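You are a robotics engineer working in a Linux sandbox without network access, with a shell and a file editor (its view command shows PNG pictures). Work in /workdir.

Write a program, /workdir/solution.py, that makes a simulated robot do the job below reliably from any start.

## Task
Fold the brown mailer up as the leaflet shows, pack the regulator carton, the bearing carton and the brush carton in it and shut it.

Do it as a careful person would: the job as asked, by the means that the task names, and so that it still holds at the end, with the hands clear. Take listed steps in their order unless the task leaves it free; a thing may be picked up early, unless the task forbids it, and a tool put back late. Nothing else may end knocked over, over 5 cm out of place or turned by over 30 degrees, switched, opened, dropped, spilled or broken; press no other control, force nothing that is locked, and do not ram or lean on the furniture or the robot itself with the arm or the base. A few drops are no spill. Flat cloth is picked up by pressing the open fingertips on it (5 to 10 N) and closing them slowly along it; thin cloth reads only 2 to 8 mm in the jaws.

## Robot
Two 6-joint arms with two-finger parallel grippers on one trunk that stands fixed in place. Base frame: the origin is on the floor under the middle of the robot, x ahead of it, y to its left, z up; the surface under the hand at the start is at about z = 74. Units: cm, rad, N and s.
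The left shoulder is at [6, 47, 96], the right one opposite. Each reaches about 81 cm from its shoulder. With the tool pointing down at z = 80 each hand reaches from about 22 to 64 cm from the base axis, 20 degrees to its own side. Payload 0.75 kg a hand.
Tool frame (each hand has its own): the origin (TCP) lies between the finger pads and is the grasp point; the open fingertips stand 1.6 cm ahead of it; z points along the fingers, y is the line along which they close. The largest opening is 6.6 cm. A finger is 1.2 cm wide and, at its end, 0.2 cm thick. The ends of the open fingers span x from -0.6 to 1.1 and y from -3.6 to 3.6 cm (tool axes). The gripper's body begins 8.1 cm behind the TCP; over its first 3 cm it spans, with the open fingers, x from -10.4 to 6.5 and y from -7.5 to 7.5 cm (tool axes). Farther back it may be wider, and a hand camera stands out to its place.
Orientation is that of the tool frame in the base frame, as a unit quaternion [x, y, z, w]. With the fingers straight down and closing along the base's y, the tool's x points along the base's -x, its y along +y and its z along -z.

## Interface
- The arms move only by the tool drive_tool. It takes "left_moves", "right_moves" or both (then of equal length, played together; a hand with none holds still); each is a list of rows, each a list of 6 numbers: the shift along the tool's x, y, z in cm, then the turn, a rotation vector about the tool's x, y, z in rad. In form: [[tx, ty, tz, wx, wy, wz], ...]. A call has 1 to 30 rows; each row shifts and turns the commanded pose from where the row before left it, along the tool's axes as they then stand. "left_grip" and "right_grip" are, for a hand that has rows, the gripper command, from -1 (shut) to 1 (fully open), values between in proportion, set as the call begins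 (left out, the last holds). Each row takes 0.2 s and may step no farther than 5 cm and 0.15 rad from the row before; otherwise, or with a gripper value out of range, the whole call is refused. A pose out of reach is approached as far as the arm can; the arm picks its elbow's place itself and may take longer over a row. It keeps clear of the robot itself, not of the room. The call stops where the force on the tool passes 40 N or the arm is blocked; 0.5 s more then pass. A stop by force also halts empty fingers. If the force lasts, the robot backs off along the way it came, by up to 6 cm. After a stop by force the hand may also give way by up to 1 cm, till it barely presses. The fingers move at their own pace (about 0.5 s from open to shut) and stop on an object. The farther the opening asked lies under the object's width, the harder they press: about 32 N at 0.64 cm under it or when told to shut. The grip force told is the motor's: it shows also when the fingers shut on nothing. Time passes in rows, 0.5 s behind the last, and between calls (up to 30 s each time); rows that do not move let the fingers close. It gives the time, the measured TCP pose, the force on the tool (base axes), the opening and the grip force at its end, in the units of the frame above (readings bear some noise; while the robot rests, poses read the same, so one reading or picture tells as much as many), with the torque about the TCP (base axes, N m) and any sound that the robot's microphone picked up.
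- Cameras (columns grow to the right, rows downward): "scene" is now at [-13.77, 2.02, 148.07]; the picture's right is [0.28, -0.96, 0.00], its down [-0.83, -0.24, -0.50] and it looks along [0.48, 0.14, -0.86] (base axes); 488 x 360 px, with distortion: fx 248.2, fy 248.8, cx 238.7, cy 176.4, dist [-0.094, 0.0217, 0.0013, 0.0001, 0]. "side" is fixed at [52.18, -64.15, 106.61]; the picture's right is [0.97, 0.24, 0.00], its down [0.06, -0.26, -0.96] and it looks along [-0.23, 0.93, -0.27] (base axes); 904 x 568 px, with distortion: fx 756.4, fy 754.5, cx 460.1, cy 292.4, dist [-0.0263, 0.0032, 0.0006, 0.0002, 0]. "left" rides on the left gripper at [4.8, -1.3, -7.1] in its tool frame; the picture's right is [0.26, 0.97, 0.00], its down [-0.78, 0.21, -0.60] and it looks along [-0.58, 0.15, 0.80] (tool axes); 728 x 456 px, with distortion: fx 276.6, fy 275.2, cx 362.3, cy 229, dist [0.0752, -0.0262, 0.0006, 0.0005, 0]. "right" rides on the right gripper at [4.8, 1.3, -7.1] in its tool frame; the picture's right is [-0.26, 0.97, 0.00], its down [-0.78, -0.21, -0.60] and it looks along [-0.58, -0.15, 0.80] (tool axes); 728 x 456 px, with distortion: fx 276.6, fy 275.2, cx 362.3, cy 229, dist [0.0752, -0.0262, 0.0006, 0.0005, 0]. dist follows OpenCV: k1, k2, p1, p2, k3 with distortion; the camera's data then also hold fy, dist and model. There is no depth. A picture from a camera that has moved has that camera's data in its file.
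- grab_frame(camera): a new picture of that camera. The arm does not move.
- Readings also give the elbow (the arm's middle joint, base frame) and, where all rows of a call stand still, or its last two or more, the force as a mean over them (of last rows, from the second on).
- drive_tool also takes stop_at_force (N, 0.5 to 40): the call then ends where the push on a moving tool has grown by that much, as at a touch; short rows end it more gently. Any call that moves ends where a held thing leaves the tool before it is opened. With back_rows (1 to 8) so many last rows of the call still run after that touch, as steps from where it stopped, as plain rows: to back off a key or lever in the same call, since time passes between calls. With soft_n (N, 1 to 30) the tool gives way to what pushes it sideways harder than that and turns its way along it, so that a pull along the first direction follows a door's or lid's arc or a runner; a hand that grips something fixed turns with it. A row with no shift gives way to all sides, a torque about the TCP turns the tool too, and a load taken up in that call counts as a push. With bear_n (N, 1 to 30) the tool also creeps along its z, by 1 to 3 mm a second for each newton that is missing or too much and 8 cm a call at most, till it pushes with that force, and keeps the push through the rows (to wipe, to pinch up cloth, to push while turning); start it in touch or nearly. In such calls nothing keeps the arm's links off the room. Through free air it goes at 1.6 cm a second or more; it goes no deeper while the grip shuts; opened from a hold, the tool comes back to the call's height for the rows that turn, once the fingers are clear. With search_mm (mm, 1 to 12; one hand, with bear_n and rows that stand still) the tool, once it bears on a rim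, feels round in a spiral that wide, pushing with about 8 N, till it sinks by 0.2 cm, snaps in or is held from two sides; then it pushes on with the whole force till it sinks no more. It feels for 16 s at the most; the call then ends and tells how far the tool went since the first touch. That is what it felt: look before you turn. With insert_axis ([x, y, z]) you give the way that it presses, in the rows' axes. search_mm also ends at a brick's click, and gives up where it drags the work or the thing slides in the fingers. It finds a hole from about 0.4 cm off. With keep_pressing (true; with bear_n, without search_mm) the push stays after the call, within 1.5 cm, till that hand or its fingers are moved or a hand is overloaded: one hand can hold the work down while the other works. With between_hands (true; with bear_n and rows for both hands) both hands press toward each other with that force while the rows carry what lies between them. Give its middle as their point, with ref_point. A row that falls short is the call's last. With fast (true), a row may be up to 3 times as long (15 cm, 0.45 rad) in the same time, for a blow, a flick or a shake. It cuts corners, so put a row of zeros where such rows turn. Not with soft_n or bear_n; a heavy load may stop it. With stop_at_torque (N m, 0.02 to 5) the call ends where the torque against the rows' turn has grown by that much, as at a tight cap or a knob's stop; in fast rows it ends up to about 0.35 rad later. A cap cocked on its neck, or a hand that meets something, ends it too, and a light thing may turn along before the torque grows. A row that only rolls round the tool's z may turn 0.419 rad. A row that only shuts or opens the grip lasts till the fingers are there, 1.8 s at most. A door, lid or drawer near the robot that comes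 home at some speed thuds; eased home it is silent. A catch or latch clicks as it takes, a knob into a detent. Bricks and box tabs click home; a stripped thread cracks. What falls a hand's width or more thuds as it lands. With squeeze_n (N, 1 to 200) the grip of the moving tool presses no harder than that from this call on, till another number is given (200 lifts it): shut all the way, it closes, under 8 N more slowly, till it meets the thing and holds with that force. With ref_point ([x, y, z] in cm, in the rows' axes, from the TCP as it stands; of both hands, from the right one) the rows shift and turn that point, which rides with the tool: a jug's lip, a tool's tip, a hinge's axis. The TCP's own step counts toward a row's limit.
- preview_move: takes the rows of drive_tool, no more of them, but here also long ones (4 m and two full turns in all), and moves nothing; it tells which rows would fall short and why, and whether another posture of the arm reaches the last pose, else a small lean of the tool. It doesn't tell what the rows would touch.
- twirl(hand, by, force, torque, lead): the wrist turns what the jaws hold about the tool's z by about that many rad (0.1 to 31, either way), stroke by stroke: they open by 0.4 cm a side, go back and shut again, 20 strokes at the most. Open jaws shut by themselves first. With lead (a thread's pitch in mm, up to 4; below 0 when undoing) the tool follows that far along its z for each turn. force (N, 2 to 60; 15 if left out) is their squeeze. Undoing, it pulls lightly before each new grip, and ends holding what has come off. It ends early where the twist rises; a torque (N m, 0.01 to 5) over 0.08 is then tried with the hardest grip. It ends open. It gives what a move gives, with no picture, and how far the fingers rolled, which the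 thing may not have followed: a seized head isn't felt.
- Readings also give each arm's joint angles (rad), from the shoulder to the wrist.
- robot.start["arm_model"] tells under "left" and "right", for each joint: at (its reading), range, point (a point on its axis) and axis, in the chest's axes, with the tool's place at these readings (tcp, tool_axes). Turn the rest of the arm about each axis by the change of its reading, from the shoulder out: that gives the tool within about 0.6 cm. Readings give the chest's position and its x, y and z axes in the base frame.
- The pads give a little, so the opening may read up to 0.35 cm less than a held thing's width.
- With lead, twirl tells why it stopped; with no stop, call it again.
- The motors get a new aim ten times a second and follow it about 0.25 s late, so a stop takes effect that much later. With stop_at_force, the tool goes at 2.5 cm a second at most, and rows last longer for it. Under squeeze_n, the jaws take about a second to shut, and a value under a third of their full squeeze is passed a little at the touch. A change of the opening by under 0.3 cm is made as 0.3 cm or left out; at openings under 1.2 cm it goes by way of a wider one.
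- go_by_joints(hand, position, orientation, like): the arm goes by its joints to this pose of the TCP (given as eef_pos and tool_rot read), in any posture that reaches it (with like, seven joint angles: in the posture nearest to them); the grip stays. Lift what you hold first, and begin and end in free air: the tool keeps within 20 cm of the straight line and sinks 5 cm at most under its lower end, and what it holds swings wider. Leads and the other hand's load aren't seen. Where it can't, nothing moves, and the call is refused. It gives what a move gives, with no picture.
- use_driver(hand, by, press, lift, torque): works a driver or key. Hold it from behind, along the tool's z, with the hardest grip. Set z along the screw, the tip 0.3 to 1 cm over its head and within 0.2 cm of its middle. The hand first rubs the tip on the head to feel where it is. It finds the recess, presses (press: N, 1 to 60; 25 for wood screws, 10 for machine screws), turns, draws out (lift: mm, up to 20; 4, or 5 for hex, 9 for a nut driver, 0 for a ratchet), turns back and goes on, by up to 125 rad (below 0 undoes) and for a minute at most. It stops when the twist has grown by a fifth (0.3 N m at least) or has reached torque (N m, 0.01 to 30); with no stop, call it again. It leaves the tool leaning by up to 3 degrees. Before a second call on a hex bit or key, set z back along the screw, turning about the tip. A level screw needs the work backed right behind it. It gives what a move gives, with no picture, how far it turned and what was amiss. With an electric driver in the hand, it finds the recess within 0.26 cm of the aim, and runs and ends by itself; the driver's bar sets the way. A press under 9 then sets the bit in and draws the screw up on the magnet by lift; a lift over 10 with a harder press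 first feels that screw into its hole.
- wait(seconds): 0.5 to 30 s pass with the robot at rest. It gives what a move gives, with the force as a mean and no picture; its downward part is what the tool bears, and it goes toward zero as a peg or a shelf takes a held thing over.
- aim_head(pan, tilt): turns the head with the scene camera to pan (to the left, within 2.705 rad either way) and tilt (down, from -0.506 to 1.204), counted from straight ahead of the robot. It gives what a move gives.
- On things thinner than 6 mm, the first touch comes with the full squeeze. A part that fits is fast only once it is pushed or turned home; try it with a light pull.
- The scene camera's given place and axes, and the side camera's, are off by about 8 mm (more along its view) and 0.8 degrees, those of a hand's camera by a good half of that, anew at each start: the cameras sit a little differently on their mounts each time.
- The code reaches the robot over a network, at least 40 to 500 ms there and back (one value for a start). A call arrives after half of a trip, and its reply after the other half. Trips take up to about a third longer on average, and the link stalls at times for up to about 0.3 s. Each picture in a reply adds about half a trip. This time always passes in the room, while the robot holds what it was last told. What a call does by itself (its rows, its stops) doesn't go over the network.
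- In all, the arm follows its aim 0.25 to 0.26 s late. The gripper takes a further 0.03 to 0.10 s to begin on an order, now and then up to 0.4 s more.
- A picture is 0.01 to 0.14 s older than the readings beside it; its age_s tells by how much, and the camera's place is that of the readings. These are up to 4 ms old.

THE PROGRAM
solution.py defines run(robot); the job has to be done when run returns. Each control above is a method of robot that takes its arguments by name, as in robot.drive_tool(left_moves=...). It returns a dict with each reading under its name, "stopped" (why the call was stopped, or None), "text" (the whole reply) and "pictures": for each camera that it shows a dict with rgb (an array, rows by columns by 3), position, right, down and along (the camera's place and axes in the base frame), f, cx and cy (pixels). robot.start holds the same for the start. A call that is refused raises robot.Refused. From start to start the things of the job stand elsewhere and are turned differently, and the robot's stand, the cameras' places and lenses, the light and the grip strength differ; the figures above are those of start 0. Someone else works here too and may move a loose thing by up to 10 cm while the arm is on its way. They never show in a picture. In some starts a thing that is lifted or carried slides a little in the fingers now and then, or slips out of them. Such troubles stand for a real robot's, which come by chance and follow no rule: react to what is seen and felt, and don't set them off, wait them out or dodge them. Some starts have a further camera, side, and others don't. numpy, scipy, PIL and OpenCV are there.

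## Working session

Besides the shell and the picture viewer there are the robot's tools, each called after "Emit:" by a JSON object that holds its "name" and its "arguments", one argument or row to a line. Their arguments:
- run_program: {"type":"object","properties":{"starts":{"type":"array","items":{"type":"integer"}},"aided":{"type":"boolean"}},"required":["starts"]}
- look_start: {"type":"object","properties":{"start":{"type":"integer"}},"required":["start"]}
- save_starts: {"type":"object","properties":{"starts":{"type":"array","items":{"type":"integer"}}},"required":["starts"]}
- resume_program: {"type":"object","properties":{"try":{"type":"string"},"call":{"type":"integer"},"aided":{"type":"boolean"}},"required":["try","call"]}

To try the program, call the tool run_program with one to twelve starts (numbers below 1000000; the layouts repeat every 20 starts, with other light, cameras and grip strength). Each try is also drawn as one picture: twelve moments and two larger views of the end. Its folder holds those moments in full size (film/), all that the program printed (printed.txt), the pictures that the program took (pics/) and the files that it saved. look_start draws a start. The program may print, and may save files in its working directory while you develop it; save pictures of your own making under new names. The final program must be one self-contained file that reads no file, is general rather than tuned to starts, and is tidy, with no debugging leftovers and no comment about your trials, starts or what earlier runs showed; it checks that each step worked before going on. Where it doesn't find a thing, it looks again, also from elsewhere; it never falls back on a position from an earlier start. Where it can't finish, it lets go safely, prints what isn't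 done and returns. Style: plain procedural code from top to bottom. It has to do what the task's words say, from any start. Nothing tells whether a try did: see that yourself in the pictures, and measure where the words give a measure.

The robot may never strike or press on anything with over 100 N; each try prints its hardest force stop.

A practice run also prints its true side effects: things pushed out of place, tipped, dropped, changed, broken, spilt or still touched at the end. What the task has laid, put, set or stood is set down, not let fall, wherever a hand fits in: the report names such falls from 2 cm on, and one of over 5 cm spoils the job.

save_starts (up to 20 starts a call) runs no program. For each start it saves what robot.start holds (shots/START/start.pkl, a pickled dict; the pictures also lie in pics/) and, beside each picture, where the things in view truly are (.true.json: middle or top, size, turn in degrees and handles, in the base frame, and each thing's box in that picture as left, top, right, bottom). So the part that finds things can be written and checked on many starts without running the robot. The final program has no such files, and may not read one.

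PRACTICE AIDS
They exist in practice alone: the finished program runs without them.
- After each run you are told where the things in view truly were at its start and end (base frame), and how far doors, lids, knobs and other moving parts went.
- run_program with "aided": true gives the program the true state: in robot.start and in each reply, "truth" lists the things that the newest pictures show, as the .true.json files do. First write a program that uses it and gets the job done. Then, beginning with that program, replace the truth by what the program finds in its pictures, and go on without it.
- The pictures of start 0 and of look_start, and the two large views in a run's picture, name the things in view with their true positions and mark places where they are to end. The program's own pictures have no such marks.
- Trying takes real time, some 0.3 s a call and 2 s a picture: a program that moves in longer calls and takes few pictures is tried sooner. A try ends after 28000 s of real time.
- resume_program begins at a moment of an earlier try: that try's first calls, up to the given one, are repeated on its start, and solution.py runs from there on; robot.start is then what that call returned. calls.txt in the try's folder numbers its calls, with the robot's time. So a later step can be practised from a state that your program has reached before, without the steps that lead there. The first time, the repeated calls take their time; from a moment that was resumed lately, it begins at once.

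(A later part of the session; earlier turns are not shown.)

```bash
cd /workdir && cat mot.py
```

```text
import numpy as np, pickle, re, cv2
from kin import *
from scipy.optimize import least_squares
S = {}
STIFF = np.array([80., 280., 300., 40., 130., 20.])
SLACK = np.array([0.002, 0.010, 0.009, 0.005, 0.006, 0.004])
TABLE = 74.0
UP = np.array([0, 0, 1.])
OTHER = {'left': 'right', 'right': 'left'}
def V(*a): return np.array(a, float)
def unit(v):
    v = np.asarray(v, float); return v / np.linalg.norm(v)
def cs(a): return np.cos(np.radians(a)), np.sin(np.radians(a))
def turn(axis, a): return Rot.from_rotvec(np.radians(a) * unit(axis)).as_matrix()
def note(*a):
    if 'fake' in S and not S.get('talk'): return
    print(*[np.round(x, 2) if isinstance(x, (np.ndarray, float)) else x for x in a], file=S['file'], flush=True)
def keep(r):
    S['calls'] += 1; S['clicks'] = S.get('clicks', 0) + r.get('text', '').count('click')
    if 'left_eef_pos' in r: S['r'] = {k: v for k, v in r.items() if k != 'pictures'}
    S.setdefault('pics', {}).update(r.get('pictures', {}))
    if 'truth' in r: S['T'].update({t['name'].replace('brown mailer', '').strip(): t for t in r['truth']})
    return r
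def mark(name):
    S["stage"] = "after " + name
    if 'fake' in S: return
    note('MARK', name, S['calls'], 't', S['r']['time'], 'bent', round(S.pop('bent', 0), 1))
    pickle.dump({k: v for k, v in S.items() if k not in ('file', 'seen', 'pics')}, open(f'mark_{name}.pkl', 'wb'))
def restore(path):
    S.update(pickle.load(open(path, 'rb'))); S['file'] = open('log.txt', 'w')
def snap(tag):
    if 'fake' in S: S['fake'].check(tag)
    if 'fake' in S and tag in S['fake'].want: S['fake'].snap(tag)
def begin(robot):
    S.update(calls=-1, file=open('log.txt', 'w') if 'fake' not in S else None, T={}, ang={}, touching={}, moving=(), verbose=0); keep(robot.start)
    S['cmd'] = {h: pose(robot.start, h) for h in SIDE}
    S['off'] = {h: np.zeros(6) for h in SIDE}
    S['lead'] = {h: np.zeros(6) for h in SIDE}
    S['aim'] = {h: q_now(h) for h in SIDE}
    S['push'] = {h: np.zeros(3) for h in SIDE}
def q_now(h):
    q = joints(S['r'], h); p = fk(h, q)[0]
    return q + np.linalg.pinv(jac(h, q, p)[:3], 0.05) @ (S['r'][h + '_eef_pos'] - p) + S['off'][h]
def tip_of(h, q):
    p, R = fk(h, q); return p + 1.6 * R[:, 2], R
def tip(h): return tip_of(h, q_now(h))
def aim(h): return (*tip_of(h, S['aim'][h]), S['push'][h])
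def between(a, b, t):
    w = Rot.from_matrix(a[1].T @ b[1]).as_rotvec()
    fa, fb = [x[2] if len(x) > 2 else np.zeros(3) for x in (a, b)]
    return a[0] + (b[0] - a[0]) * t, a[1] @ Rot.from_rotvec(w * t).as_matrix(), fa + (fb - fa) * t
def steps(a, b, step, turn=0.105):
    fa, fb = [x[2] if len(x) > 2 else np.zeros(3) for x in (a, b)]
    return int(max(1, np.ceil(np.linalg.norm(b[0]-a[0]) / step + np.linalg.norm((fb - fa) * (1, 1, 0.5)) / 7), np.ceil(Rot.from_matrix(a[1].T @ b[1]).magnitude() / turn)))
class Stuck(ValueError): pass
def solve(h, t, near=None):
    low, high = Q_LOW + S['off'][h] + 0.02, Q_HIGH + S['off'][h] - 0.02
    q = ik(h, t[0] - 1.6 * t[1][:, 2], t[1], near)
    if q is not None and (q > low).all() and (q < high).all() and (near is None or abs(q - near).max() < 1): return q
    guess = near if near is not None else q if q is not None else ik(h, t[0] - 1.6 * t[1][:, 2] + 4 * unit(shoulder(h) - t[0]), t[1])
    def miss(q):
        p, R = tip_of(h, q); return np.r_[p - t[0], 2 * Rot.from_matrix(R.T @ t[1]).as_rotvec()]
    fit = guess is not None and least_squares(miss, np.clip(guess, low, high), bounds=(low, high))
    if not fit or np.linalg.norm(fit.fun) > 0.36: raise Stuck(f'the {h} hand cannot reach {t[0].round(1)}')
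    S['bent'] = max(S.get('bent', 0), np.linalg.norm(fit.fun) * 28.6)
    return fit.x
def move(robot, paths, grips={}, step=3.0, free=False, **opt):
    dense = {h: [aim(h)] for h in paths}
    for k in range(max(len(v) for v in paths.values())):
        ends = {h: (dense[h][-1], v[min(k, len(v)-1)]) for h, v in paths.items()}
        n = max(steps(a, b, step) for a, b in ends.values())
        for h, (a, b) in ends.items():
            dense[h] += [between(a, b, (i+1)/n) for i in range(n)]
    plan = {}
    for h, v in dense.items():
        q, lead = S['aim'][h], S['lead'][h]; plan[h] = [(q, lead, S['cmd'][h], None)]
        for t in v[1:]:
            q2 = solve(h, t, q); lead = np.clip(lead + 4 * (q2 - q), -SLACK, SLACK); q = q2
            plan[h].append((q, lead, fk(h, q + lead - S['off'][h] + jac(h, q, t[0])[:3].T @ t[2] / 100 / STIFF), t[2]))
    for i0 in range(0, len(v) - 1, 30):
        args = dict(opt); S['rows'] = {}
        for h, v in plan.items():
            seg = [s[2] for s in v[i0:i0+31]]; S['rows'][h] = [s[0] for s in v[i0+1:i0+31]]
            args[h+'_moves'] = [[round(float(x), 5) for x in (*(a[1].T @ (b[0]-a[0])), *Rot.from_matrix(a[1].T @ b[1]).as_rotvec())] for a, b in zip(seg, seg[1:])]
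            S['aim'][h], S['lead'][h], S['cmd'][h], S['push'][h] = v[i0 + len(seg) - 1]
            if h in grips: args[h+'_grip'] = grips[h]
        r = keep(robot.drive_tool(**args))
        for c in S.get('watch', ()):
            cv2.imwrite(f"w_{S['calls']:03d}_{c}.jpg", look(robot, c)['rgb'][..., ::-1]); rep('watch')
        extra = [l for l in r['text'].split('\n') if not re.match(r'stops so far|left_|right_|chest|head|time|(left|right) joints', l)]
        for h in [h for h in paths if S['verbose'] or extra or np.linalg.norm(tip(h)[0] - aim(h)[0]) > 1.2]: note(S['calls'], h[0], 'aim', local(aim(h)[0]), 'err', (tip(h)[0] - aim(h)[0]) @ rz(S['box'][2]), 'F', (r[h+'_contact_force'] @ rz(S['box'][2])).round(0), 'w', r[h+'_grip_width'], *[e[:110] for e in extra])
        if r['stopped'] or 'short by' in r['text']:
            for h in SIDE:
                if h in paths or S['push'][h].any(): S['aim'][h], S['cmd'][h], S['lead'][h], S['push'][h] = q_now(h), pose(r, h), np.zeros(6), np.zeros(3)
            for h in paths:
                row = re.search(r'in row (\d+)', r['text'])
                if row and "row's line" in r['text']:
                    a, b = [s[2] for s in plan[h][i0 + int(row[1]) - 1:][:2]]
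                    d = b[0] - a[0]
                    S['cmd'][h] = (a[0] + d * (d @ (pose(r, h)[0] - a[0])) / (d @ d + 1e-9), b[1])
            return False
    if free:
        for h in paths:
            S['cmd'][h] = between(S['cmd'][h], fk(h, q_now(h) - S['off'][h] + S['lead'][h]), 0.7)[:2]
    return True
def look(robot, c):
    return keep(robot.grab_frame(camera=c))['pictures'][c]
def local(p): return (p - V(*S['box'][:2], TABLE)) @ rz(S['box'][2])
def at(p, R, f=(0, 0, 0)):
    B = rz(S['box'][2]); return V(*S['box'][:2], TABLE) + B @ p, B @ R, B @ f
def sign(h): return -SIDE[h]
def tool(h, yaw, tilt, roll=0):
    s = sign(h); (c, n), (ct, st) = cs(yaw), cs(tilt)
    z, x = -V(s * c * st, n * st, ct), V(s * n, -c, 0)
    return np.column_stack([x, np.cross(z, x), z]) @ rz(np.radians(-s * roll))
def swing(h, t):
    a, b = S['aim'][h], solve(h, t)
    return [tip_of(h, a + (b - a) * k) for k in np.linspace(0, 1, 2 + int(np.abs(b - a).max() / 0.11))[1:]]
def lifted(t, d, back=0): return t[0] + UP * d - t[1][:, 2] * back, t[1]
def feel(robot, h, force, shift=(0, 0, 0)):
    p, R = tip(h); S['aim'][h] = q_now(h); S['lead'][h] = np.zeros(6)
    return move(robot, {h: [(p + shift, R, np.asarray(force, float))]})
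def rep(tag, *names):
    if 'fake' in S or '' not in S['T']: return note('   ', S['calls'], tag) if 'fake' not in S else None
    T = S['T']; m = T['']
    short = lambda n: ''.join(w[0] for w in n.split())
    note('   ', S['calls'], tag, m['centre'], m['yaw'], m['tilt'], ' '.join(f"{short(n)}={t['now']}" for n, t in T.items() if 'now' in t and abs(t['now']) > 0.25 and (not names or any(k in n for k in names))))
def true_box():
    if 'fake' in S: return
    T = S['T']; ax = T['right outer wall']['axis']; a, b = V(*T['right outer wall']['pivot']), V(*T['left outer wall']['pivot'])
    yaw = np.arctan2(*(a - b)[1::-1]); S['box'] = V(*T['']['centre'][:2], np.radians(T['']['yaw']) if abs(np.degrees(yaw) - T['']['yaw']) > 0.7 else yaw)
def resume(robot):
    if 'fake' in S: return
    import glob
    key = lambda r: np.r_[r['left_eef_pos'], r['right_eef_pos']]
    for f in sorted(glob.glob('/workdir/runs/*/mark_*.pkl'), reverse=True):
        s = pickle.load(open(f, 'rb'))
        if abs(s['r']['time'] - robot.start['time']) < 3 and abs(key(s['r']) - key(robot.start)).max() < 0.06:
            restore(f); note('resumed', f); return f.split('mark_')[1][:-4]
    raise ValueError('no mark')
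```

```bash
cd /workdir && cat steps.py
```

```text
from mot import *
from geo import *
U_, V_ = V(1, 0, 0), V(0, 1, 0)
BACK, FRONT = V(0, 5.65, 0.15), V(0, -5.65, 0.15)
LIDS = ('back', 'lid', 'wingL', 'tuck', 'wingR', 'backearL', 'backearR')
def goto(robot, h, t, grip=None):
    move(robot, {h: swing(h, t)}, {} if grip is None else {h: grip}, step=4.0, free=True)
def jaws(w): return min(1.0, w / 3.3 - 1)
def hold(robot, h, u, v, R, force=32):
    S['touching'][h] = ('base',)
    move(robot, {h: [at(V(u, v, 3), R), at(V(u, v, 1.2), R)]}, {h: -1}, free=True)
    move(robot, {h: [at(V(u, v, 0.5), R, (0, 0, -8))]}, step=0.4)
    feel(robot, h, -UP * force)
def let_go(robot, h, up=3):
    move(robot, {h: [tip(h), lifted(tip(h), up)]}, free=True); S['touching'][h] = ()
def leaning(out, tilt, mount, aside=0):
    c, s = cs(tilt); z = -(out * s + UP * c); x = np.cross(UP, out); x = -x * np.sign(x @ mount)
    return turn(np.cross(UP, -x), aside) @ np.column_stack([x, np.cross(z, x), z])
def across(R, out): return -R[:, 1] * np.sign(R[:, 1] @ out)
def swung(t, hinge, axis, a):
    M = turn(axis, a); return hinge + M @ (t[0] - hinge), M @ t[1]
def width(h): return S['r'][h + '_grip_width']
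def fold_over(robot, h, edge, out, length, R, w, upto, late=np.eye(3)):
    centre = edge + across(R, out) * w / 2
    move(robot, {h: [at(centre + 0.9 * out + 0.1 * UP, R, -3 * UP)]}, step=0.45); feel(robot, h, -4 * UP)
    base = edge + UP * (local(tip(h)[0])[2] - centre[2])
    def way(a, away=0):
        c, s = cs(a); f = np.interp(a, (30, 60), (4, 0)) * (away == 0); r = length + away - np.interp(a, (0, 40, 80), (0.4, 0.7, 1.3))
        off = np.interp(a, (40, 90), (0, 0.2)); M = between((base, np.eye(3)), (base, late), np.interp(a, (80, 140), (0, 1)))[1]
        return at(base + out * (r * c + off * s - length) + UP * (r * s - off * c + 0.2 * (1 - c)) + M @ across(R, out) * w / 2, M @ R, -f * out)
    move(robot, {h: [(*way(0)[:2], way(0)[2] - 4 * UP)] + [way(a) for a in (8, 16, 24, 32, 40)]}, step=0.5); rep('40')
    move(robot, {h: [way(a) for a in np.linspace(40, upto, 2 + int((upto - 40) / 9))[1:]]}, step=1.2); rep(upto)
    return way
def on_wall(side, a, r, u, off):
    c, s = cs(a)
    return V(u, side * (5.65 + r * c + off * s), 0.15 + r * s - off * c)
def descend(robot, h, t, heights, grip=None):
    for z in heights: move(robot, {h: [lifted(t, z)]}, {} if grip is None else {h: grip}, step=1.0, free=True)
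    note('   down', (tip(h)[0] - lifted(t, z)[0]) @ rz(S['box'][2]))
def normal(side, a): return V(0, -side * cs(a)[1], cs(a)[0])
def crease(robot, h, side, goal):
    for force in (14, 22, 28) + (31,) * 10:
        p = local(tip(h)[0]); a = np.degrees(np.arctan2(p[2] - 0.35, side * p[1] - 5.65))
        if a > goal: break
        feel(robot, h, rz(S['box'][2]) @ normal(side, a) * force)
        assert np.linalg.norm(local(tip(h)[0]) - p) < 1.5
        rep(f"{force} {a:.0f} {local(tip(h)[0]).round(1)} F {S['r'][h + '_contact_force']}", 'front', 'back')
def overfold_back(robot, top=156):
    h = 'left'
    way = lambda a, r, tilt, u=-4.5, off=0.6: at(on_wall(1, a, r, u, off), tool(h, np.interp(a, (35, 80), (3, 12)), tilt, 90), normal(1, a) * np.clip(a - 55, 0, 120) * 0.27 / r)
    first = S['ang']['back'] - 2; behind = on_wall(1, first, 18, -4.5, 0)[1] + 4
    goto(robot, h, at(V(-7, 5, 27), tool(h, 0, 60, 90)), -1); move(robot, {h: [at(V(-4.5, behind, 26), tool(h, 0, 72, 90)), at(V(-4.5, behind, 19), tool(h, 0, 76, 90)), way(first, 17, 78, off=2.5)]}, free=True); S['moving'] = LIDS
    path = [(65, 17, 78), (80, 17, 80), (95, 17, 80), (108, 17, 72), (120, 16, 62), (130, 13, 52), (136, 9.5, 40), (141, 6.8, 30)]
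    move(robot, {h: [way(first, 17, 78)] + [way(*p) for p in path]}, step=2); rep('152'); S['ang'].update(back=152); snap('d1')
    move(robot, {h: [way(147, 6.5, 25, off=0.35)]}, step=0.5); crease(robot, h, 1, 153); rep('top'); S['ang'].update(back=top); snap('d2')
    move(robot, {h: [tip(h)] + [way(*p) for p in path[:0:-1]] + [way(72, 17, 78), way(72, 21, 70, -11, 2)]}, step=2, free=True); rep('free')
    S['ang'].update(back=85); S['moving'] = (); move(robot, {h: [at(V(-17, 2, 23), tool(h, 0, 50, 90))]}, free=True)
def fold_front(robot, top=156):
    h = 'left'; R = leaning(-V_, 5, -U_); edge = V(4, -12.55, 0)
    goto(robot, h, at(V(-20, -6, 20), tool(h, 0, 20, 60))); goto(robot, h, at(V(-12, -9, 14), R)); goto(robot, h, at(V(4, -9, 8), R))
    S['moving'] = ('front', 'frontearL', 'frontearR')
    way = fold_over(robot, h, edge, -V_, 6.9, R, 6.0, 110); S['ang'].update(front=110); snap('f0')
    move(robot, {h: [way(a) for a in range(100, 49, -10)] + [lifted(way(45), 6)]}, free=True); rep('free'); S['ang'].update(front=52)
    R = leaning(-V_, 12, -U_); way = lambda a, r=6.0, off=0.5: at(on_wall(-1, a, r, 4, off), R, normal(-1, a) * np.clip(a - 50, 0, 120) * 0.27 / r)
    goto(robot, h, at(V(4, -13, 9), R), -1)
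    move(robot, {h: [at(V(4, -13, 3), R), at(V(4, -11.2, 3), R), at(V(4, -9.6, 4.6), R)] + [way(a) for a in range(80, 141, 10)]}, step=1.5); rep('150')
    move(robot, {h: [way(148, off=0.3)]}, step=0.5); crease(robot, h, -1, 146); rep('top'); S['ang'].update(front=top); snap('f1')
    move(robot, {h: [tip(h)] + [way(a) for a in range(140, 69, -10)] + [at(V(4, -10, 10), R)]}, step=1.5, free=True); rep('free'); S['ang'].update(front=85); S['moving'] = ()
def on_ear(h, side, e, r, off, z):
    c, n = cs(e)
    return V(sign(h) * (8.5 + r * c + off * n), side * (5.8 - r * n + off * c), z)
def push_ear(robot, h, side, top=160):
    name = ('back' if side > 0 else 'front') + 'ear' + h[0].upper(); S['moving'] = (name,); wall = name[:-4]
    def way(e, r=4.3, off=0.75):
        f = lambda *y: np.interp(e, (30, 90, 120, 160), y)
        R = tool(h, f(5, -10, -14, -15), 58, 76) if side > 0 else tool(h, f(-20, -10, 0, 8), f(48, 54, 57, 54), f(60, 75, 80, 100))
        z = 3.4 if side > 0 else 2.9
        return at(on_ear(h, side, e, r, off, z) + V_ * side * z * f(0.1, 0.12, 0.25, 0.4), R, -V(sign(h) * cs(e)[1], side * cs(e)[0], 0) * np.interp(e, (0, 155), (0, 2.5)))
    goto(robot, h, lifted(way(-20 * (side > 0), 12, 1), 5), -1)
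    first = -42 if side > 0 else -20
    move(robot, {h: [way(first, 8, 1.5) if side > 0 else way(0, 9, 3.6), way(first, 4.4, 1.5)]}); snap(name + '0')
    for part in ((first, first / 2, 0, 15, 30), (45, 60, 75, 90), (105, 120, 135), (145, top)):
        move(robot, {h: [way(e) for e in part]}, step=1.0); rep(part[-1], wall); S['ang'][name] = part[-1]; snap(name + str(part[-1]))
    move(robot, {h: [way(e) for e in (140, 120, 100, 80)] + [lifted(way(80, 4, 9), 3)]}, step=1.5, free=True); rep('free', wall); S['ang'][name] = 88; S['moving'] = ()
def home(robot, h, grip=None):
    goto(robot, h, at(V(sign(h) * 22, -3, 14), tool(h, 0, 12, 90)), grip)
def hold_front(robot, h, u=5.0, force=18):
    s = sign(h); R = leaning(-V_, 0, s * U_, 0); R = turn(V_, s * 17) @ R; p = V(s * u, -5.65, 4.8); S['touching'][h] = ('front',)
    lean = -3.4 * cs(S['ang']['front'])[0]
    goto(robot, h, at(p + V(s * 2, lean, 9), R), jaws(6))
    move(robot, {h: [at(p + V(0, lean, 0), R)]}, free=True)
    move(robot, {h: [at(p, R)] * 6}, {h: -1}); rep(f'held {width(h)}')
    feel(robot, h, -UP * force); rep('pressed')
def scoop(robot, h, hinge, out, length, R, first, depth=2.6):
    edge = lambda a, spare: at(hinge + out * (length * cs(a)[0] + spare - 3.3) + UP * max(0.6, length * cs(a)[1] - drop), R)
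    drop = np.clip(length * cs(first)[1] - 0.6, 0.8, 1.6); goto(robot, h, lifted(edge(first, 1.0), 6), 1); descend(robot, h, edge(first, 1.0), (2, 0))
    move(robot, {h: [edge(a, np.interp(a, (50, 76), (-0.5, 0.2))) for a in np.linspace(first, 76, 9)]}, step=0.7); rep('scooped')
    t = at(hinge + UP * (length - depth), R)
    move(robot, {h: [at(hinge + UP * (length - drop - 0.3), R), t]}, {h: jaws(2.4)}, step=0.7); rep('astride')
    move(robot, {h: [t] * 4}, {h: -1}); rep(f'pinch {width(h)} {local(tip(h)[0]).round(1)}')
    if 'fake' in S or 0.05 < width(h) < 0.6: return True
    move(robot, {h: [tip(h)] * 3 + [lifted(tip(h), 5)]}, {h: 1}, free=True); return False
def raise_side(robot, h):
    s = sign(h); out = s * U_; N = h[0].upper(); S['moving'] = ('outer' + N, 'top' + N, 'inner' + N); R = turn(U_, 9) @ leaning(out, 0, -V_)
    spot = lambda u, z: at(V(s * u, -1.4, z), R); held = lambda a: spot(8.82 + 7.58 * cs(a)[0], 4.33 + 7.58 * cs(a)[1])
    if not any(scoop(robot, h, V(s * 16.4, -1.4, 0.15), out, 6.78, R, S['ang']['inner' + N]) for attempt in range(3)): raise ValueError('no side')
    move(robot, {h: [held(a) for a in (10, 25, 40, 55, 70, 80, 90)]}, step=1); rep('90', 'wall', 'ear'); snap('s0')
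    move(robot, {h: [held(a) for a in (75, 60, 45)]}, step=1)
    move(robot, {h: [held(45)] * 3 + [spot(16.2, 15)]}, {h: 1}, free=True); rep('free', 'wall', 'ear')
    S['ang'].update({'outer' + N: 40, 'top' + N: 2, 'inner' + N: 28}); S['moving'] = ()
def iron(robot, h):
    s = sign(h); N = h[0].upper(); parts = ('outer' + N, 'top' + N, 'inner' + N)
    def way(u, z, tilt=88, f=0):
        R = tool(h, -9, tilt, 90)
        return at(V(s * u, -1.2, z) - R @ V(1.7, 0, -2.4), R, f * V(-s * (tilt - 58) / 110, 0, -1))
    say = lambda t: rep(f"{t} {local(tip(h)[0]).round(1)} {(S['r'][h + '_contact_force'] @ rz(S['box'][2])).round(0)}", 'wall', 'ear')
    goto(robot, h, way(24, 13, 70), -1); S['moving'] = parts
    move(robot, {h: [way(22, 8.5, 82), way(16, 9), way(12, 9.3), way(9.2, 8.9)]}, step=1.2, free=True); say('first'); S['ang'].update(zip(parts, (90, 10, 55))); snap('i0')
    for u, z, tilt, f in ((8.7, 7.9, 88, 6), (8.5, 7.3, 86, 29), (8.5, 7.2, 70, 27), (8.5, 7.2, 60, 24)): move(robot, {h: [way(u, z, tilt, f)]}, step=0.4); say(f'iron {f}')
    S['ang'].update(zip(parts, (90, 90, 45))); snap('i1')
    move(robot, {h: [way(8.5, 8, 58), way(11, 10.5, 58), way(17, 13.5, 55), way(24, 15, 50)]}, step=2, free=True); rep('free', 'wall', 'ear')
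    S['ang'].update(zip(parts, (50, 45, 42))); S['moving'] = ()
def roll_side(robot, h):
    s = sign(h); out = s * U_; N = h[0].upper(); parts = ('outer' + N, 'top' + N, 'inner' + N)
    def way(u, z, tilt, w=6.6, f=(0, 0, 0)):
        R = tool(h, 0, tilt, 178)
        return at(V(s * u, -2.4, z) - across(R, out * cs(tilt)[0] - UP * cs(tilt)[1]) * w / 2, R, f)
    say = lambda t: rep(f"{t} w {width(h)} {S['r'][h + '_finger_force']} {local(tip(h)[0]).round(1)}", 'wall', 'ear')
    goto(robot, h, at(V(s * 24, -3, 17), tool(h, 0, 20, 120))); goto(robot, h, way(18, 13, 17), 1); S['moving'] = parts
    move(robot, {h: [way(16, 11, 17), way(13, 9.6, 17), way(9, 8.8, 17)]}, step=1.2, free=True); say('first'); snap('r0')
    move(robot, {h: [way(5, 7.4, 17), way(3.6, 6.6, 17)]}, step=0.8); say('flat'); S['ang'].update(zip(parts, (90, 55, 55))); snap('r1')
    for u, z, tilt, w in ((3.6, 5.8, 12, 5.7), (4.2, 3.6, 6, 4.8), (5.0, 2.3, 2, 4.0), (5.8, 1.6, 0, 3.2)):
        move(robot, {h: [way(u, z, tilt, w)] * 2}, {h: jaws(w)}, step=0.7); say(w)
    z = local(tip(h)[0])[2]
    move(robot, {h: [way(7.0, z + 0.2, 0, 2.0), way(7.9, z + 0.5, 0, 1.0), way(7.9, z + 0.7, 0, 1.0)]}, {h: -1}); say('shut')
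    move(robot, {h: [way(7.9, z + 0.7, 0, 1.0)] * 2}); say('wait')
    S['ang'].update(zip(parts, (90, 90, 90))); snap('r4')
    move(robot, {h: [way(7.9, z + 0.7, 0, 1.0)] * 3}, {h: -1}, squeeze_n=8); say('eased')
    for dz in (0.2, -0.3, -0.8):
        move(robot, {h: [way(7.9, z + dz, 0, 1.0, -UP * 8)]}, step=0.3); say('down')
        if S['clicks'] >= 2: break
    move(robot, {h: [way(7.9, 2.2, 0, 1)] * 3}, {h: jaws(3.5)}, squeeze_n=200); say('opened')
    move(robot, {h: [way(7.9, 6, 0, 1), at(V(s * 8.4, -2.2, 10), turn(U_, 9) @ tool(h, 0, 0, 178))]}, free=True); rep('free'); S['moving'] = ()
def right_back(robot, h, top=94):
    way = lambda a, u=5.0: at(on_wall(1, a, 20.5, sign(h) * u, 0.6), tool(h, np.interp(a, (50, 80), (-8, 10)), 82, 90), normal(1, a) * np.clip(a - 60, 0, 120) * 0.012)
    goto(robot, h, at(V(sign(h) * 24, 4, 22), tool(h, 0, 45, 90)), -1); goto(robot, h, way(52, 15)); S['moving'] = LIDS
    move(robot, {h: [way(52)] + [way(a) for a in (60, 75, 88, top)]}, step=2); rep('pushed'); S['ang'].update(back=90)
    move(robot, {h: [way(88), way(76), way(70), way(70, 15)]}, step=2, free=True); rep('free', 'wall'); S['ang'].update(back=85); S['moving'] = ()
    goto(robot, h, at(V(sign(h) * 24, 2, 22), tool(h, 0, 45, 90)))
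def lock_side(robot, h):
    S['clicks'] = 0; N = h[0].upper()
    for step in (iron, roll_side) * 3 + (iron,):
        step(robot, h)
        if S['clicks'] >= 2 or 'fake' in S and step is roll_side: return S['ang'].update({n + N: 90 for n in ('outer', 'top', 'inner', 'frontear', 'backear')})
    raise ValueError(f'the {h} wall does not lock')
def leave_front(robot, h):
    t = tip(h); move(robot, {h: [t] * 3 + [lifted(t, 0, 6)]}, {h: jaws(3)}, free=True); S['touching'][h] = (); rep('left alone')
def on(name, p, R, f=(0, 0, 0), **ang):
    M, t = fold(name, {'back': 90, **ang}); return at(M @ p + t, M @ R, f)
def on_tuck(h, t, u=4.5, f=(0, 0, 0), a=0):
    return on('tuck', V(sign(h) * u, 26.7, 0.15), leaning(sign(h) * U_, 90, -V_), f, tuck=t, lid=a)
def beside(robot, h, grip=None):
    goto(robot, h, at(V(sign(h) * 22, 2, 19), tool(h, 0, 50, 90)), grip)
def take_tuck(robot, h, t):
    goto(robot, h, at(V(sign(h) * 24, 2, 21), tool(h, 0, 40, 0)), 1); goto(robot, h, on_tuck(h, t, 16)); S['moving'] = LIDS
    move(robot, {h: [on_tuck(h, t)]}, free=True); move(robot, {h: [on_tuck(h, t)] * 5}, {h: -1}); rep(f'tuck {width(h)}', 'lid', 'tuck')
def crease_tuck(robot, h):
    for part in ((45, 60, 75, 90), (100, 112, 120), (90, 70, 45)):
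        move(robot, {h: [on_tuck(h, t, f=-6 * UP) for t in part]}, step=1); rep(part[-1], 'lid', 'tuck'); S['ang']['tuck'] = part[-1]; snap(f't{part[-1]}')
def dip_lid(robot, h):
    S['moving'] = LIDS
    for part in ((8, 16), (24, 32), (40, 50), (58, 66), (50, 40, 30)):
        move(robot, {h: [on_tuck(h, 48, f=-3 * UP, a=a) for a in part]}, step=1); rep(f"{part[-1]} {S['r'][h + '_contact_force']}", 'lid', 'tuck'); S['ang']['lid'] = part[-1]; snap(f'a{part[-1]}')
def leave_tuck(robot, h, t, a=0):
    move(robot, {h: [on_tuck(h, t, a=a)] * 3 + [on_tuck(h, t, 17, a=a)]}, {h: jaws(4)}, free=True); rep('left tuck', 'lid', 'tuck')
def fold_wing(robot, h, lasts=(1.9,)):
    s = sign(h); N = 'wing' + h[0].upper(); R = leaning(s * U_, 90, V_); S['moving'] = (N,)
    def way(a, w=6.6, d=4.7, off=0.3):
        c, n = cs(a); return on('lid', V(s * (7.7 + d * c + off * n), 19.0, 0.15 + d * n - off * c - w / 2), R)
    say = lambda t: rep(f"{t} w {width(h)} {S['r'][h + '_finger_force']} {local(tip(h)[0]).round(1)}", 'lid', 'tuck')
    goto(robot, h, way(-10, d=12), 1); move(robot, {h: [way(-22)]}, free=True); snap('w0')
    for part in ((-10, 0, 15, 30), (45, 60, 75), (90, 105, 118)):
        move(robot, {h: [way(a) for a in part]}, step=0.8); say(part[-1]); S['ang'][N] = part[-1]
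    snap('w1')
    for a, w in ((122, 4.9), (135, 3.9), (147, 3.0)):
        move(robot, {h: [way(a, w)] * 2}, {h: jaws(w)}, step=0.7); say(a)
    for w in lasts:
        end = on('lid', V(s * 3.2, 19.0, w / 2), R)
        move(robot, {h: [end] * 3}, {h: jaws(w)}); say('squeezed'); S['ang'][N] = 160; snap('w2')
        move(robot, {h: [way(135), way(110), way(90), way(75)]}, {h: 1}, step=1); say('back')
        if w != lasts[-1]: move(robot, {h: [way(90), way(105), way(118), way(130)]}, step=1)
    move(robot, {h: [way(20, d=12)]}, free=True); S['ang'][N] = 92; S['moving'] = ()
def pointing(back, mount):
    z = -unit(back); x = -unit(mount - z * (mount @ z)); return np.column_stack([x, np.cross(z, x), z])
def track(robot, h, path, step=0.8, most=2.0, say=None):
    extra = np.zeros(3)
    for t in path:
        move(robot, {h: [(t[0] + extra, *t[1:])]}, step=step); miss = t[0] - tip(h)[0]
        extra = extra + 0.8 * miss; extra *= min(1, most / (np.linalg.norm(extra) + 1e-9))
        if say: rep(f"{local(tip(h)[0]).round(1)} miss {(miss @ rz(S['box'][2])).round(1)} F {S['r'][h + '_contact_force']}", *say)
def shut(robot, h):
    s = sign(h); S['moving'] = ('lid', 'tuck', 'wingL', 'wingR'); w = 4.0; far = 3.4
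    spot = lambda n, v, a, t, off=0.15: (lambda M, d: M @ V(0, v, -off) + d)(*fold(n, dict(back=90, lid=a, tuck=t)))
    fork = lambda lean: turn(U_, lean) @ tool(h, 0, 20, 90)
    def way(a, t, off=0.15):
        c, n = cs(t); front = spot('tuck', 23.51 + far, a, t, off)
        d = spot('lid', 23.51 - np.sqrt(w ** 2 - (far * n) ** 2) + far * c, a, t) - front
        lean = max(0, np.degrees(np.arctan2(d[2], d[1])))
        return at(front + V(0, *cs(lean)) * w / 2, fork(lean))
    goto(robot, h, at(V(s * 14, -3, 22), fork(0)), jaws(w)); goto(robot, h, way(33, 43, 3))
    track(robot, h, [way(*p) for p in ((33, 43, 1), (33, 48), (33, 66), (35, 84), (38, 100), (42, 110), (47, 116), (54, 117), (62, 116), (70, 113))], say=('lid', 'tuck'))
    S['ang'].update(lid=70, tuck=113); snap('c70'); S['ang'].update(tuck=105)
    top = lambda a, lean, w, f=0: at(spot('lid', 20.0, a, 0) - V(0, *cs(lean)) * w / 2, fork(lean), -UP * f)
    move(robot, {h: [top(70, 12, 4)]}, step=0.7); rep('up', 'lid', 'tuck')
    move(robot, {h: [top(72, 0, 6.6)]}, {h: 1}, step=0.7); rep('open', 'lid', 'tuck')
    for a in (80, 87, 92):
        move(robot, {h: [top(a, 0, 6.6, 3)]}, step=0.5); rep(f"{a} {S['r'][h + '_contact_force']}", 'lid', 'tuck'); S['ang'].update(lid=a)
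    move(robot, {h: [top(94, 0, 6.6, 12)]}, step=0.3); rep(f"pressed {local(tip(h)[0]).round(1)} {S['r'][h + '_contact_force']}", 'lid', 'tuck')
    let_go(robot, h, 5); rep('free', 'lid', 'tuck')
def hold_rim(robot, h):
    s = sign(h); R = tool(h, -5, 58, 90); S['touching'][h] = tuple(n + h[0].upper() for n in ('outer', 'top', 'inner', 'frontear', 'backear'))
    goto(robot, h, at(V(s * 18, -1, 13), R), -1)
    track(robot, h, [at(V(s * 10.5, -1, 9), R), at(V(s * 8.4, -1, 8.3), R), at(V(s * 8.3, -1, 8.0), R)], step=1.5, say=('lid',))
    move(robot, {h: [(aim(h)[0] - 0.6 * UP, aim(h)[1], -5 * UP)]}, step=0.3)
    feel(robot, h, rz(S['box'][2]) @ V(-s * 3, 0, -16)); rep(f'rim {local(tip(h)[0]).round(2)}', 'lid')
def rock(robot, h, edge, out, mount, upto=48, aside=0, tilt=2.4):
    R = leaning(out, tilt, mount, aside); axis = np.cross(out, UP); p = edge + 0.5 * out + across(R, out) * 3.3
    descend(robot, h, at(p, R), (3, 1.9, 1.0), 1)
    move(robot, {h: [at(p + 0.1 * UP, R, -4 * UP)]}, step=0.45); feel(robot, h, -17 * UP)
    level = local(tip(h)[0]), R; heel = level[0] + across(R, out) * 3.45
    way = lambda a: at(*swung(level, heel, axis, a), -17 * UP - 3 * out)
    move(robot, {h: [aim(h)] * 3}, {h: -1}, squeeze_n=13); rep(f"squeezed {(level[0] - p).round(2)} w {width(h)} {S['r'][h + '_finger_force']}")
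    move(robot, {h: [way(a) for a in np.linspace(0, upto, 13)[1:]]}); gripped = width(h) > 5.2
    rep(f"{upto} {(local(tip(h)[0]) - local(way(upto)[0])).round(2)} w {width(h)} {S['r'][h + '_finger_force']}")
    move(robot, {h: [way(upto)[:2]] * 2 + [lifted(way(upto), 2.5), at(p + 6 * UP, R)]}, {h: 1}, squeeze_n=200, free=True); rep('set')
    return gripped
```

```bash
cd /workdir && cat job.py trial.py tmp/sol_go.py
```

```text
from pack import *
EARS = dict(backearL=10, backearR=10, frontearL=10, frontearR=10)
def stage_a(robot):
    survey(robot); S['bare'] = S['heights']; mark('v')
def stage_b(robot):
    clear_bench(robot); mark('c')
def stage_C(robot):
    if not tuck_in_reach(): shove(robot)
    mark('sh')
def stage_c(robot):
    for attempt in range(3):
        if lift_by_tuck(robot): return mark('k0')
        visit(robot, 'left', aside('left')); clear_bench(robot)
        if not tuck_in_reach(): shove(robot)
    raise Stuck('the tuck flap cannot be taken')
def stage_d(robot):
    carry_by_tuck(robot); mark('g0')
def stage_D(robot):
    lift_edges(robot); mark('g')
def stage_e(robot):
    hold_base(robot, 'right'); glance(robot, 'left', dict(back=6, lid=5, tuck=10)); overfold_back(robot); S['ang'].update(backearL=-26, backearR=-26, back=89); mark('d')
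def stage_f(robot):
    glance(robot, 'left', dict(back=8, front=8, backearL=10)); fold_front(robot); S['ang'].update(frontearL=-6, frontearR=-6, front=82); mark('f')
def stage_g(robot):
    glance(robot, 'left', dict(back=6, front=6, backearL=10, frontearL=8))
    push_ear(robot, 'left', 1); push_ear(robot, 'left', -1); S['ang'].update(back=78, front=68); mark('e2')
def stage_h(robot):
    glance(robot, 'left', dict(back=10, front=10, backearL=10, frontearL=10)); hold_front(robot, 'left'); let_go(robot, 'right', 8); S['ang'].update(front=88)
    glance(robot, 'right', dict(back=10, backearR=10, frontearR=10))
    push_ear(robot, 'right', 1); push_ear(robot, 'right', -1); S['ang'].update(back=66); mark('e4')
def stage_i(robot):
    glance(robot, 'right', dict(back=12, backearR=10, frontearR=10, innerR=6))
    raise_side(robot, 'right'); right_back(robot, 'right'); mark('rb')
def stage_j(robot):
    lock_side(robot, 'right'); S['ang'].update(back=90, front=90, backearR=90, frontearR=90); mark('s2')
def stage_k(robot):
    glance(robot, 'right'); hold_front(robot, 'right'); leave_front(robot, 'left'); glance(robot, 'left', dict(backearL=10, frontearL=10, innerL=6))
    raise_side(robot, 'left'); mark('s3')
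def stage_l(robot):
    lock_side(robot, 'left'); S['ang'].update(TRAY); glance(robot, 'left'); mark('box')
def stage_m(robot):
    h = 'right'; visit(robot, 'left', aside('left')); p, R = tip(h); move(robot, {h: [(p, R)]})
    haul(robot, h, (local(p), rz(S['box'][2]).T @ R), [S['packing']], 0.25); leave_front(robot, h)
    unsure(1.5, 0.1)
    for h in ('right', 'left'): glance(robot, h, dict(lid=5))
    mark('m')
def stage_n(robot):
    for kind in CARTONS: pack(robot, kind)
    mark('n')
def stage_o(robot):
    for h in ('right', 'left'): map_cartons(); travel(robot, h, at(V(sign(h) * 21, -2.5, 15), tool(h, 0, 28, 90)), 1); glance(robot, h, dict(lid=5, tuck=10))
    take_tuck(robot, 'left', S['ang']['tuck']); crease_tuck(robot, 'left'); mark('t')
def stage_p(robot):
    beside(robot, 'right'); fold_wing(robot, 'right', (1.0,)); take_tuck(robot, 'right', 45); leave_tuck(robot, 'left', 45); feel(robot, 'right', -6 * UP)
    fold_wing(robot, 'left', (1.0,)); mark('w2')
def stage_q(robot):
    dip_lid(robot, 'right'); leave_tuck(robot, 'right', 48, 30); S['ang'].update(lid=33, tuck=50); goto(robot, 'right', at(V(24, 2, 21), tool('right', 0, 40, 0))); hold_rim(robot, 'left'); mark('bs')
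def stage_r(robot):
    shut(robot, 'right'); let_go(robot, 'left', 5); S['ang'].update(lid=90, tuck=90)
    for h in SIDE: visit(robot, h, at(V(sign(h) * 21, -2.5, 17), tool(h, 0, 28, 90)), 1)
    for h in SIDE: unsure(); sight(robot, h, dict(lid=15))
    sight(robot, 'scene', dict(lid=15)); rep('end'); mark('z')
ORDER = dict(zip('start v c sh k0 g0 g d f e2 e4 rb s2 s3 box m n t w2 bs z'.split(), [globals()['stage_' + c] for c in 'abCcdDefghijklmnopqr'] + [None]))
def go(robot, until='z'):
    if robot.start['time'] < 1: begin(robot); now = 'start'
    else: now = resume(robot)
    keys = list(ORDER)
    try:
        for k in keys[keys.index(now):keys.index(until)]: ORDER[k](robot)
    except Exception as e:
        if 'fake' in S: raise
        import traceback; note('FAILED', [(f.name, f.lineno) for f in traceback.extract_tb(e.__traceback__)][1:], repr(e)[:200])
from job import *
def probe(robot, h, edge, out, mount, aside=0):
    pose = lambda a: (lambda R: (edge + 0.7 * out + across(R, out) * 3.3, R))(leaning(out, a, mount, aside))
    descend(robot, h, at(*pose(8)), (3, 1.9, 1.2), 1)
    move(robot, {h: [at(pose(8)[0] + 0.5 * UP, pose(8)[1], -4 * UP)]}, step=0.45); feel(robot, h, -12 * UP)
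    for a in (9, 7, 5, 3.5, 2, 0.5, -1, -3, -5, -1, 2, 5, 9):
        R = at(*pose(a))[1]; p = at(*pose(a))[0]; p[2] = tip(h)[0][2]
        move(robot, {h: [(p, R, -12 * UP)] * 2}); t = tip(h); Rl = rz(S['box'][2]).T @ t[1]
        note('probe', a, 'tilt', float(np.degrees(np.arcsin(across(Rl, out)[2]))), 'z', round(t[0][2] - TABLE, 3), 'M', float(np.cross(out, UP) @ (S['r'][h + '_moment'] @ rz(S['box'][2]))), 'F', S['r'][h + '_contact_force'])
    let_go(robot, h, 5)
def run(robot):
    now = resume(robot)
    try:
        if now == 'g0':
            h = 'left'; edge, out, mount = V(-3, -12.55, 0), -V_, -U_
            for k, tilt in enumerate((0.8, 4.0, 5.5)):
                glance(robot, h, {'back': 6, 'lid': 4, 'tuck': 10, 'front': 12}, (V(sign(h) * 20, -4, 15), tool(h, 0, 24, 90)))
                goto(robot, h, at(edge - 3 * out + 7 * UP, leaning(out, 0, mount)), 1)
                if k == 0: probe(robot, h, edge, out, mount)
                note('tilt', tilt)
                if rock(robot, h, edge, out, mount, 48, 0, tilt): break
            edge, out, mount = V(-23.18, -1.2, 0), -U_, V_
            glance(robot, h, {'back': 6, 'lid': 4, 'tuck': 10, 'front': 12}, (V(sign(h) * 20, -4, 15), tool(h, 0, 24, 90))); goto(robot, h, at(edge - 3 * out + 7 * UP, leaning(out, 0, mount)), 1); probe(robot, h, edge, out, mount)
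        else:
            S['watch'] = ('scene',); stage_i(robot); iron(robot, 'right')
    except Exception as e:
        import traceback; note('FAILED', traceback.format_exc())
import sys; sys.path.insert(0, '/workdir')
from job import *
def run(robot): go(robot, open('/workdir/tmp/until').read().strip())
```

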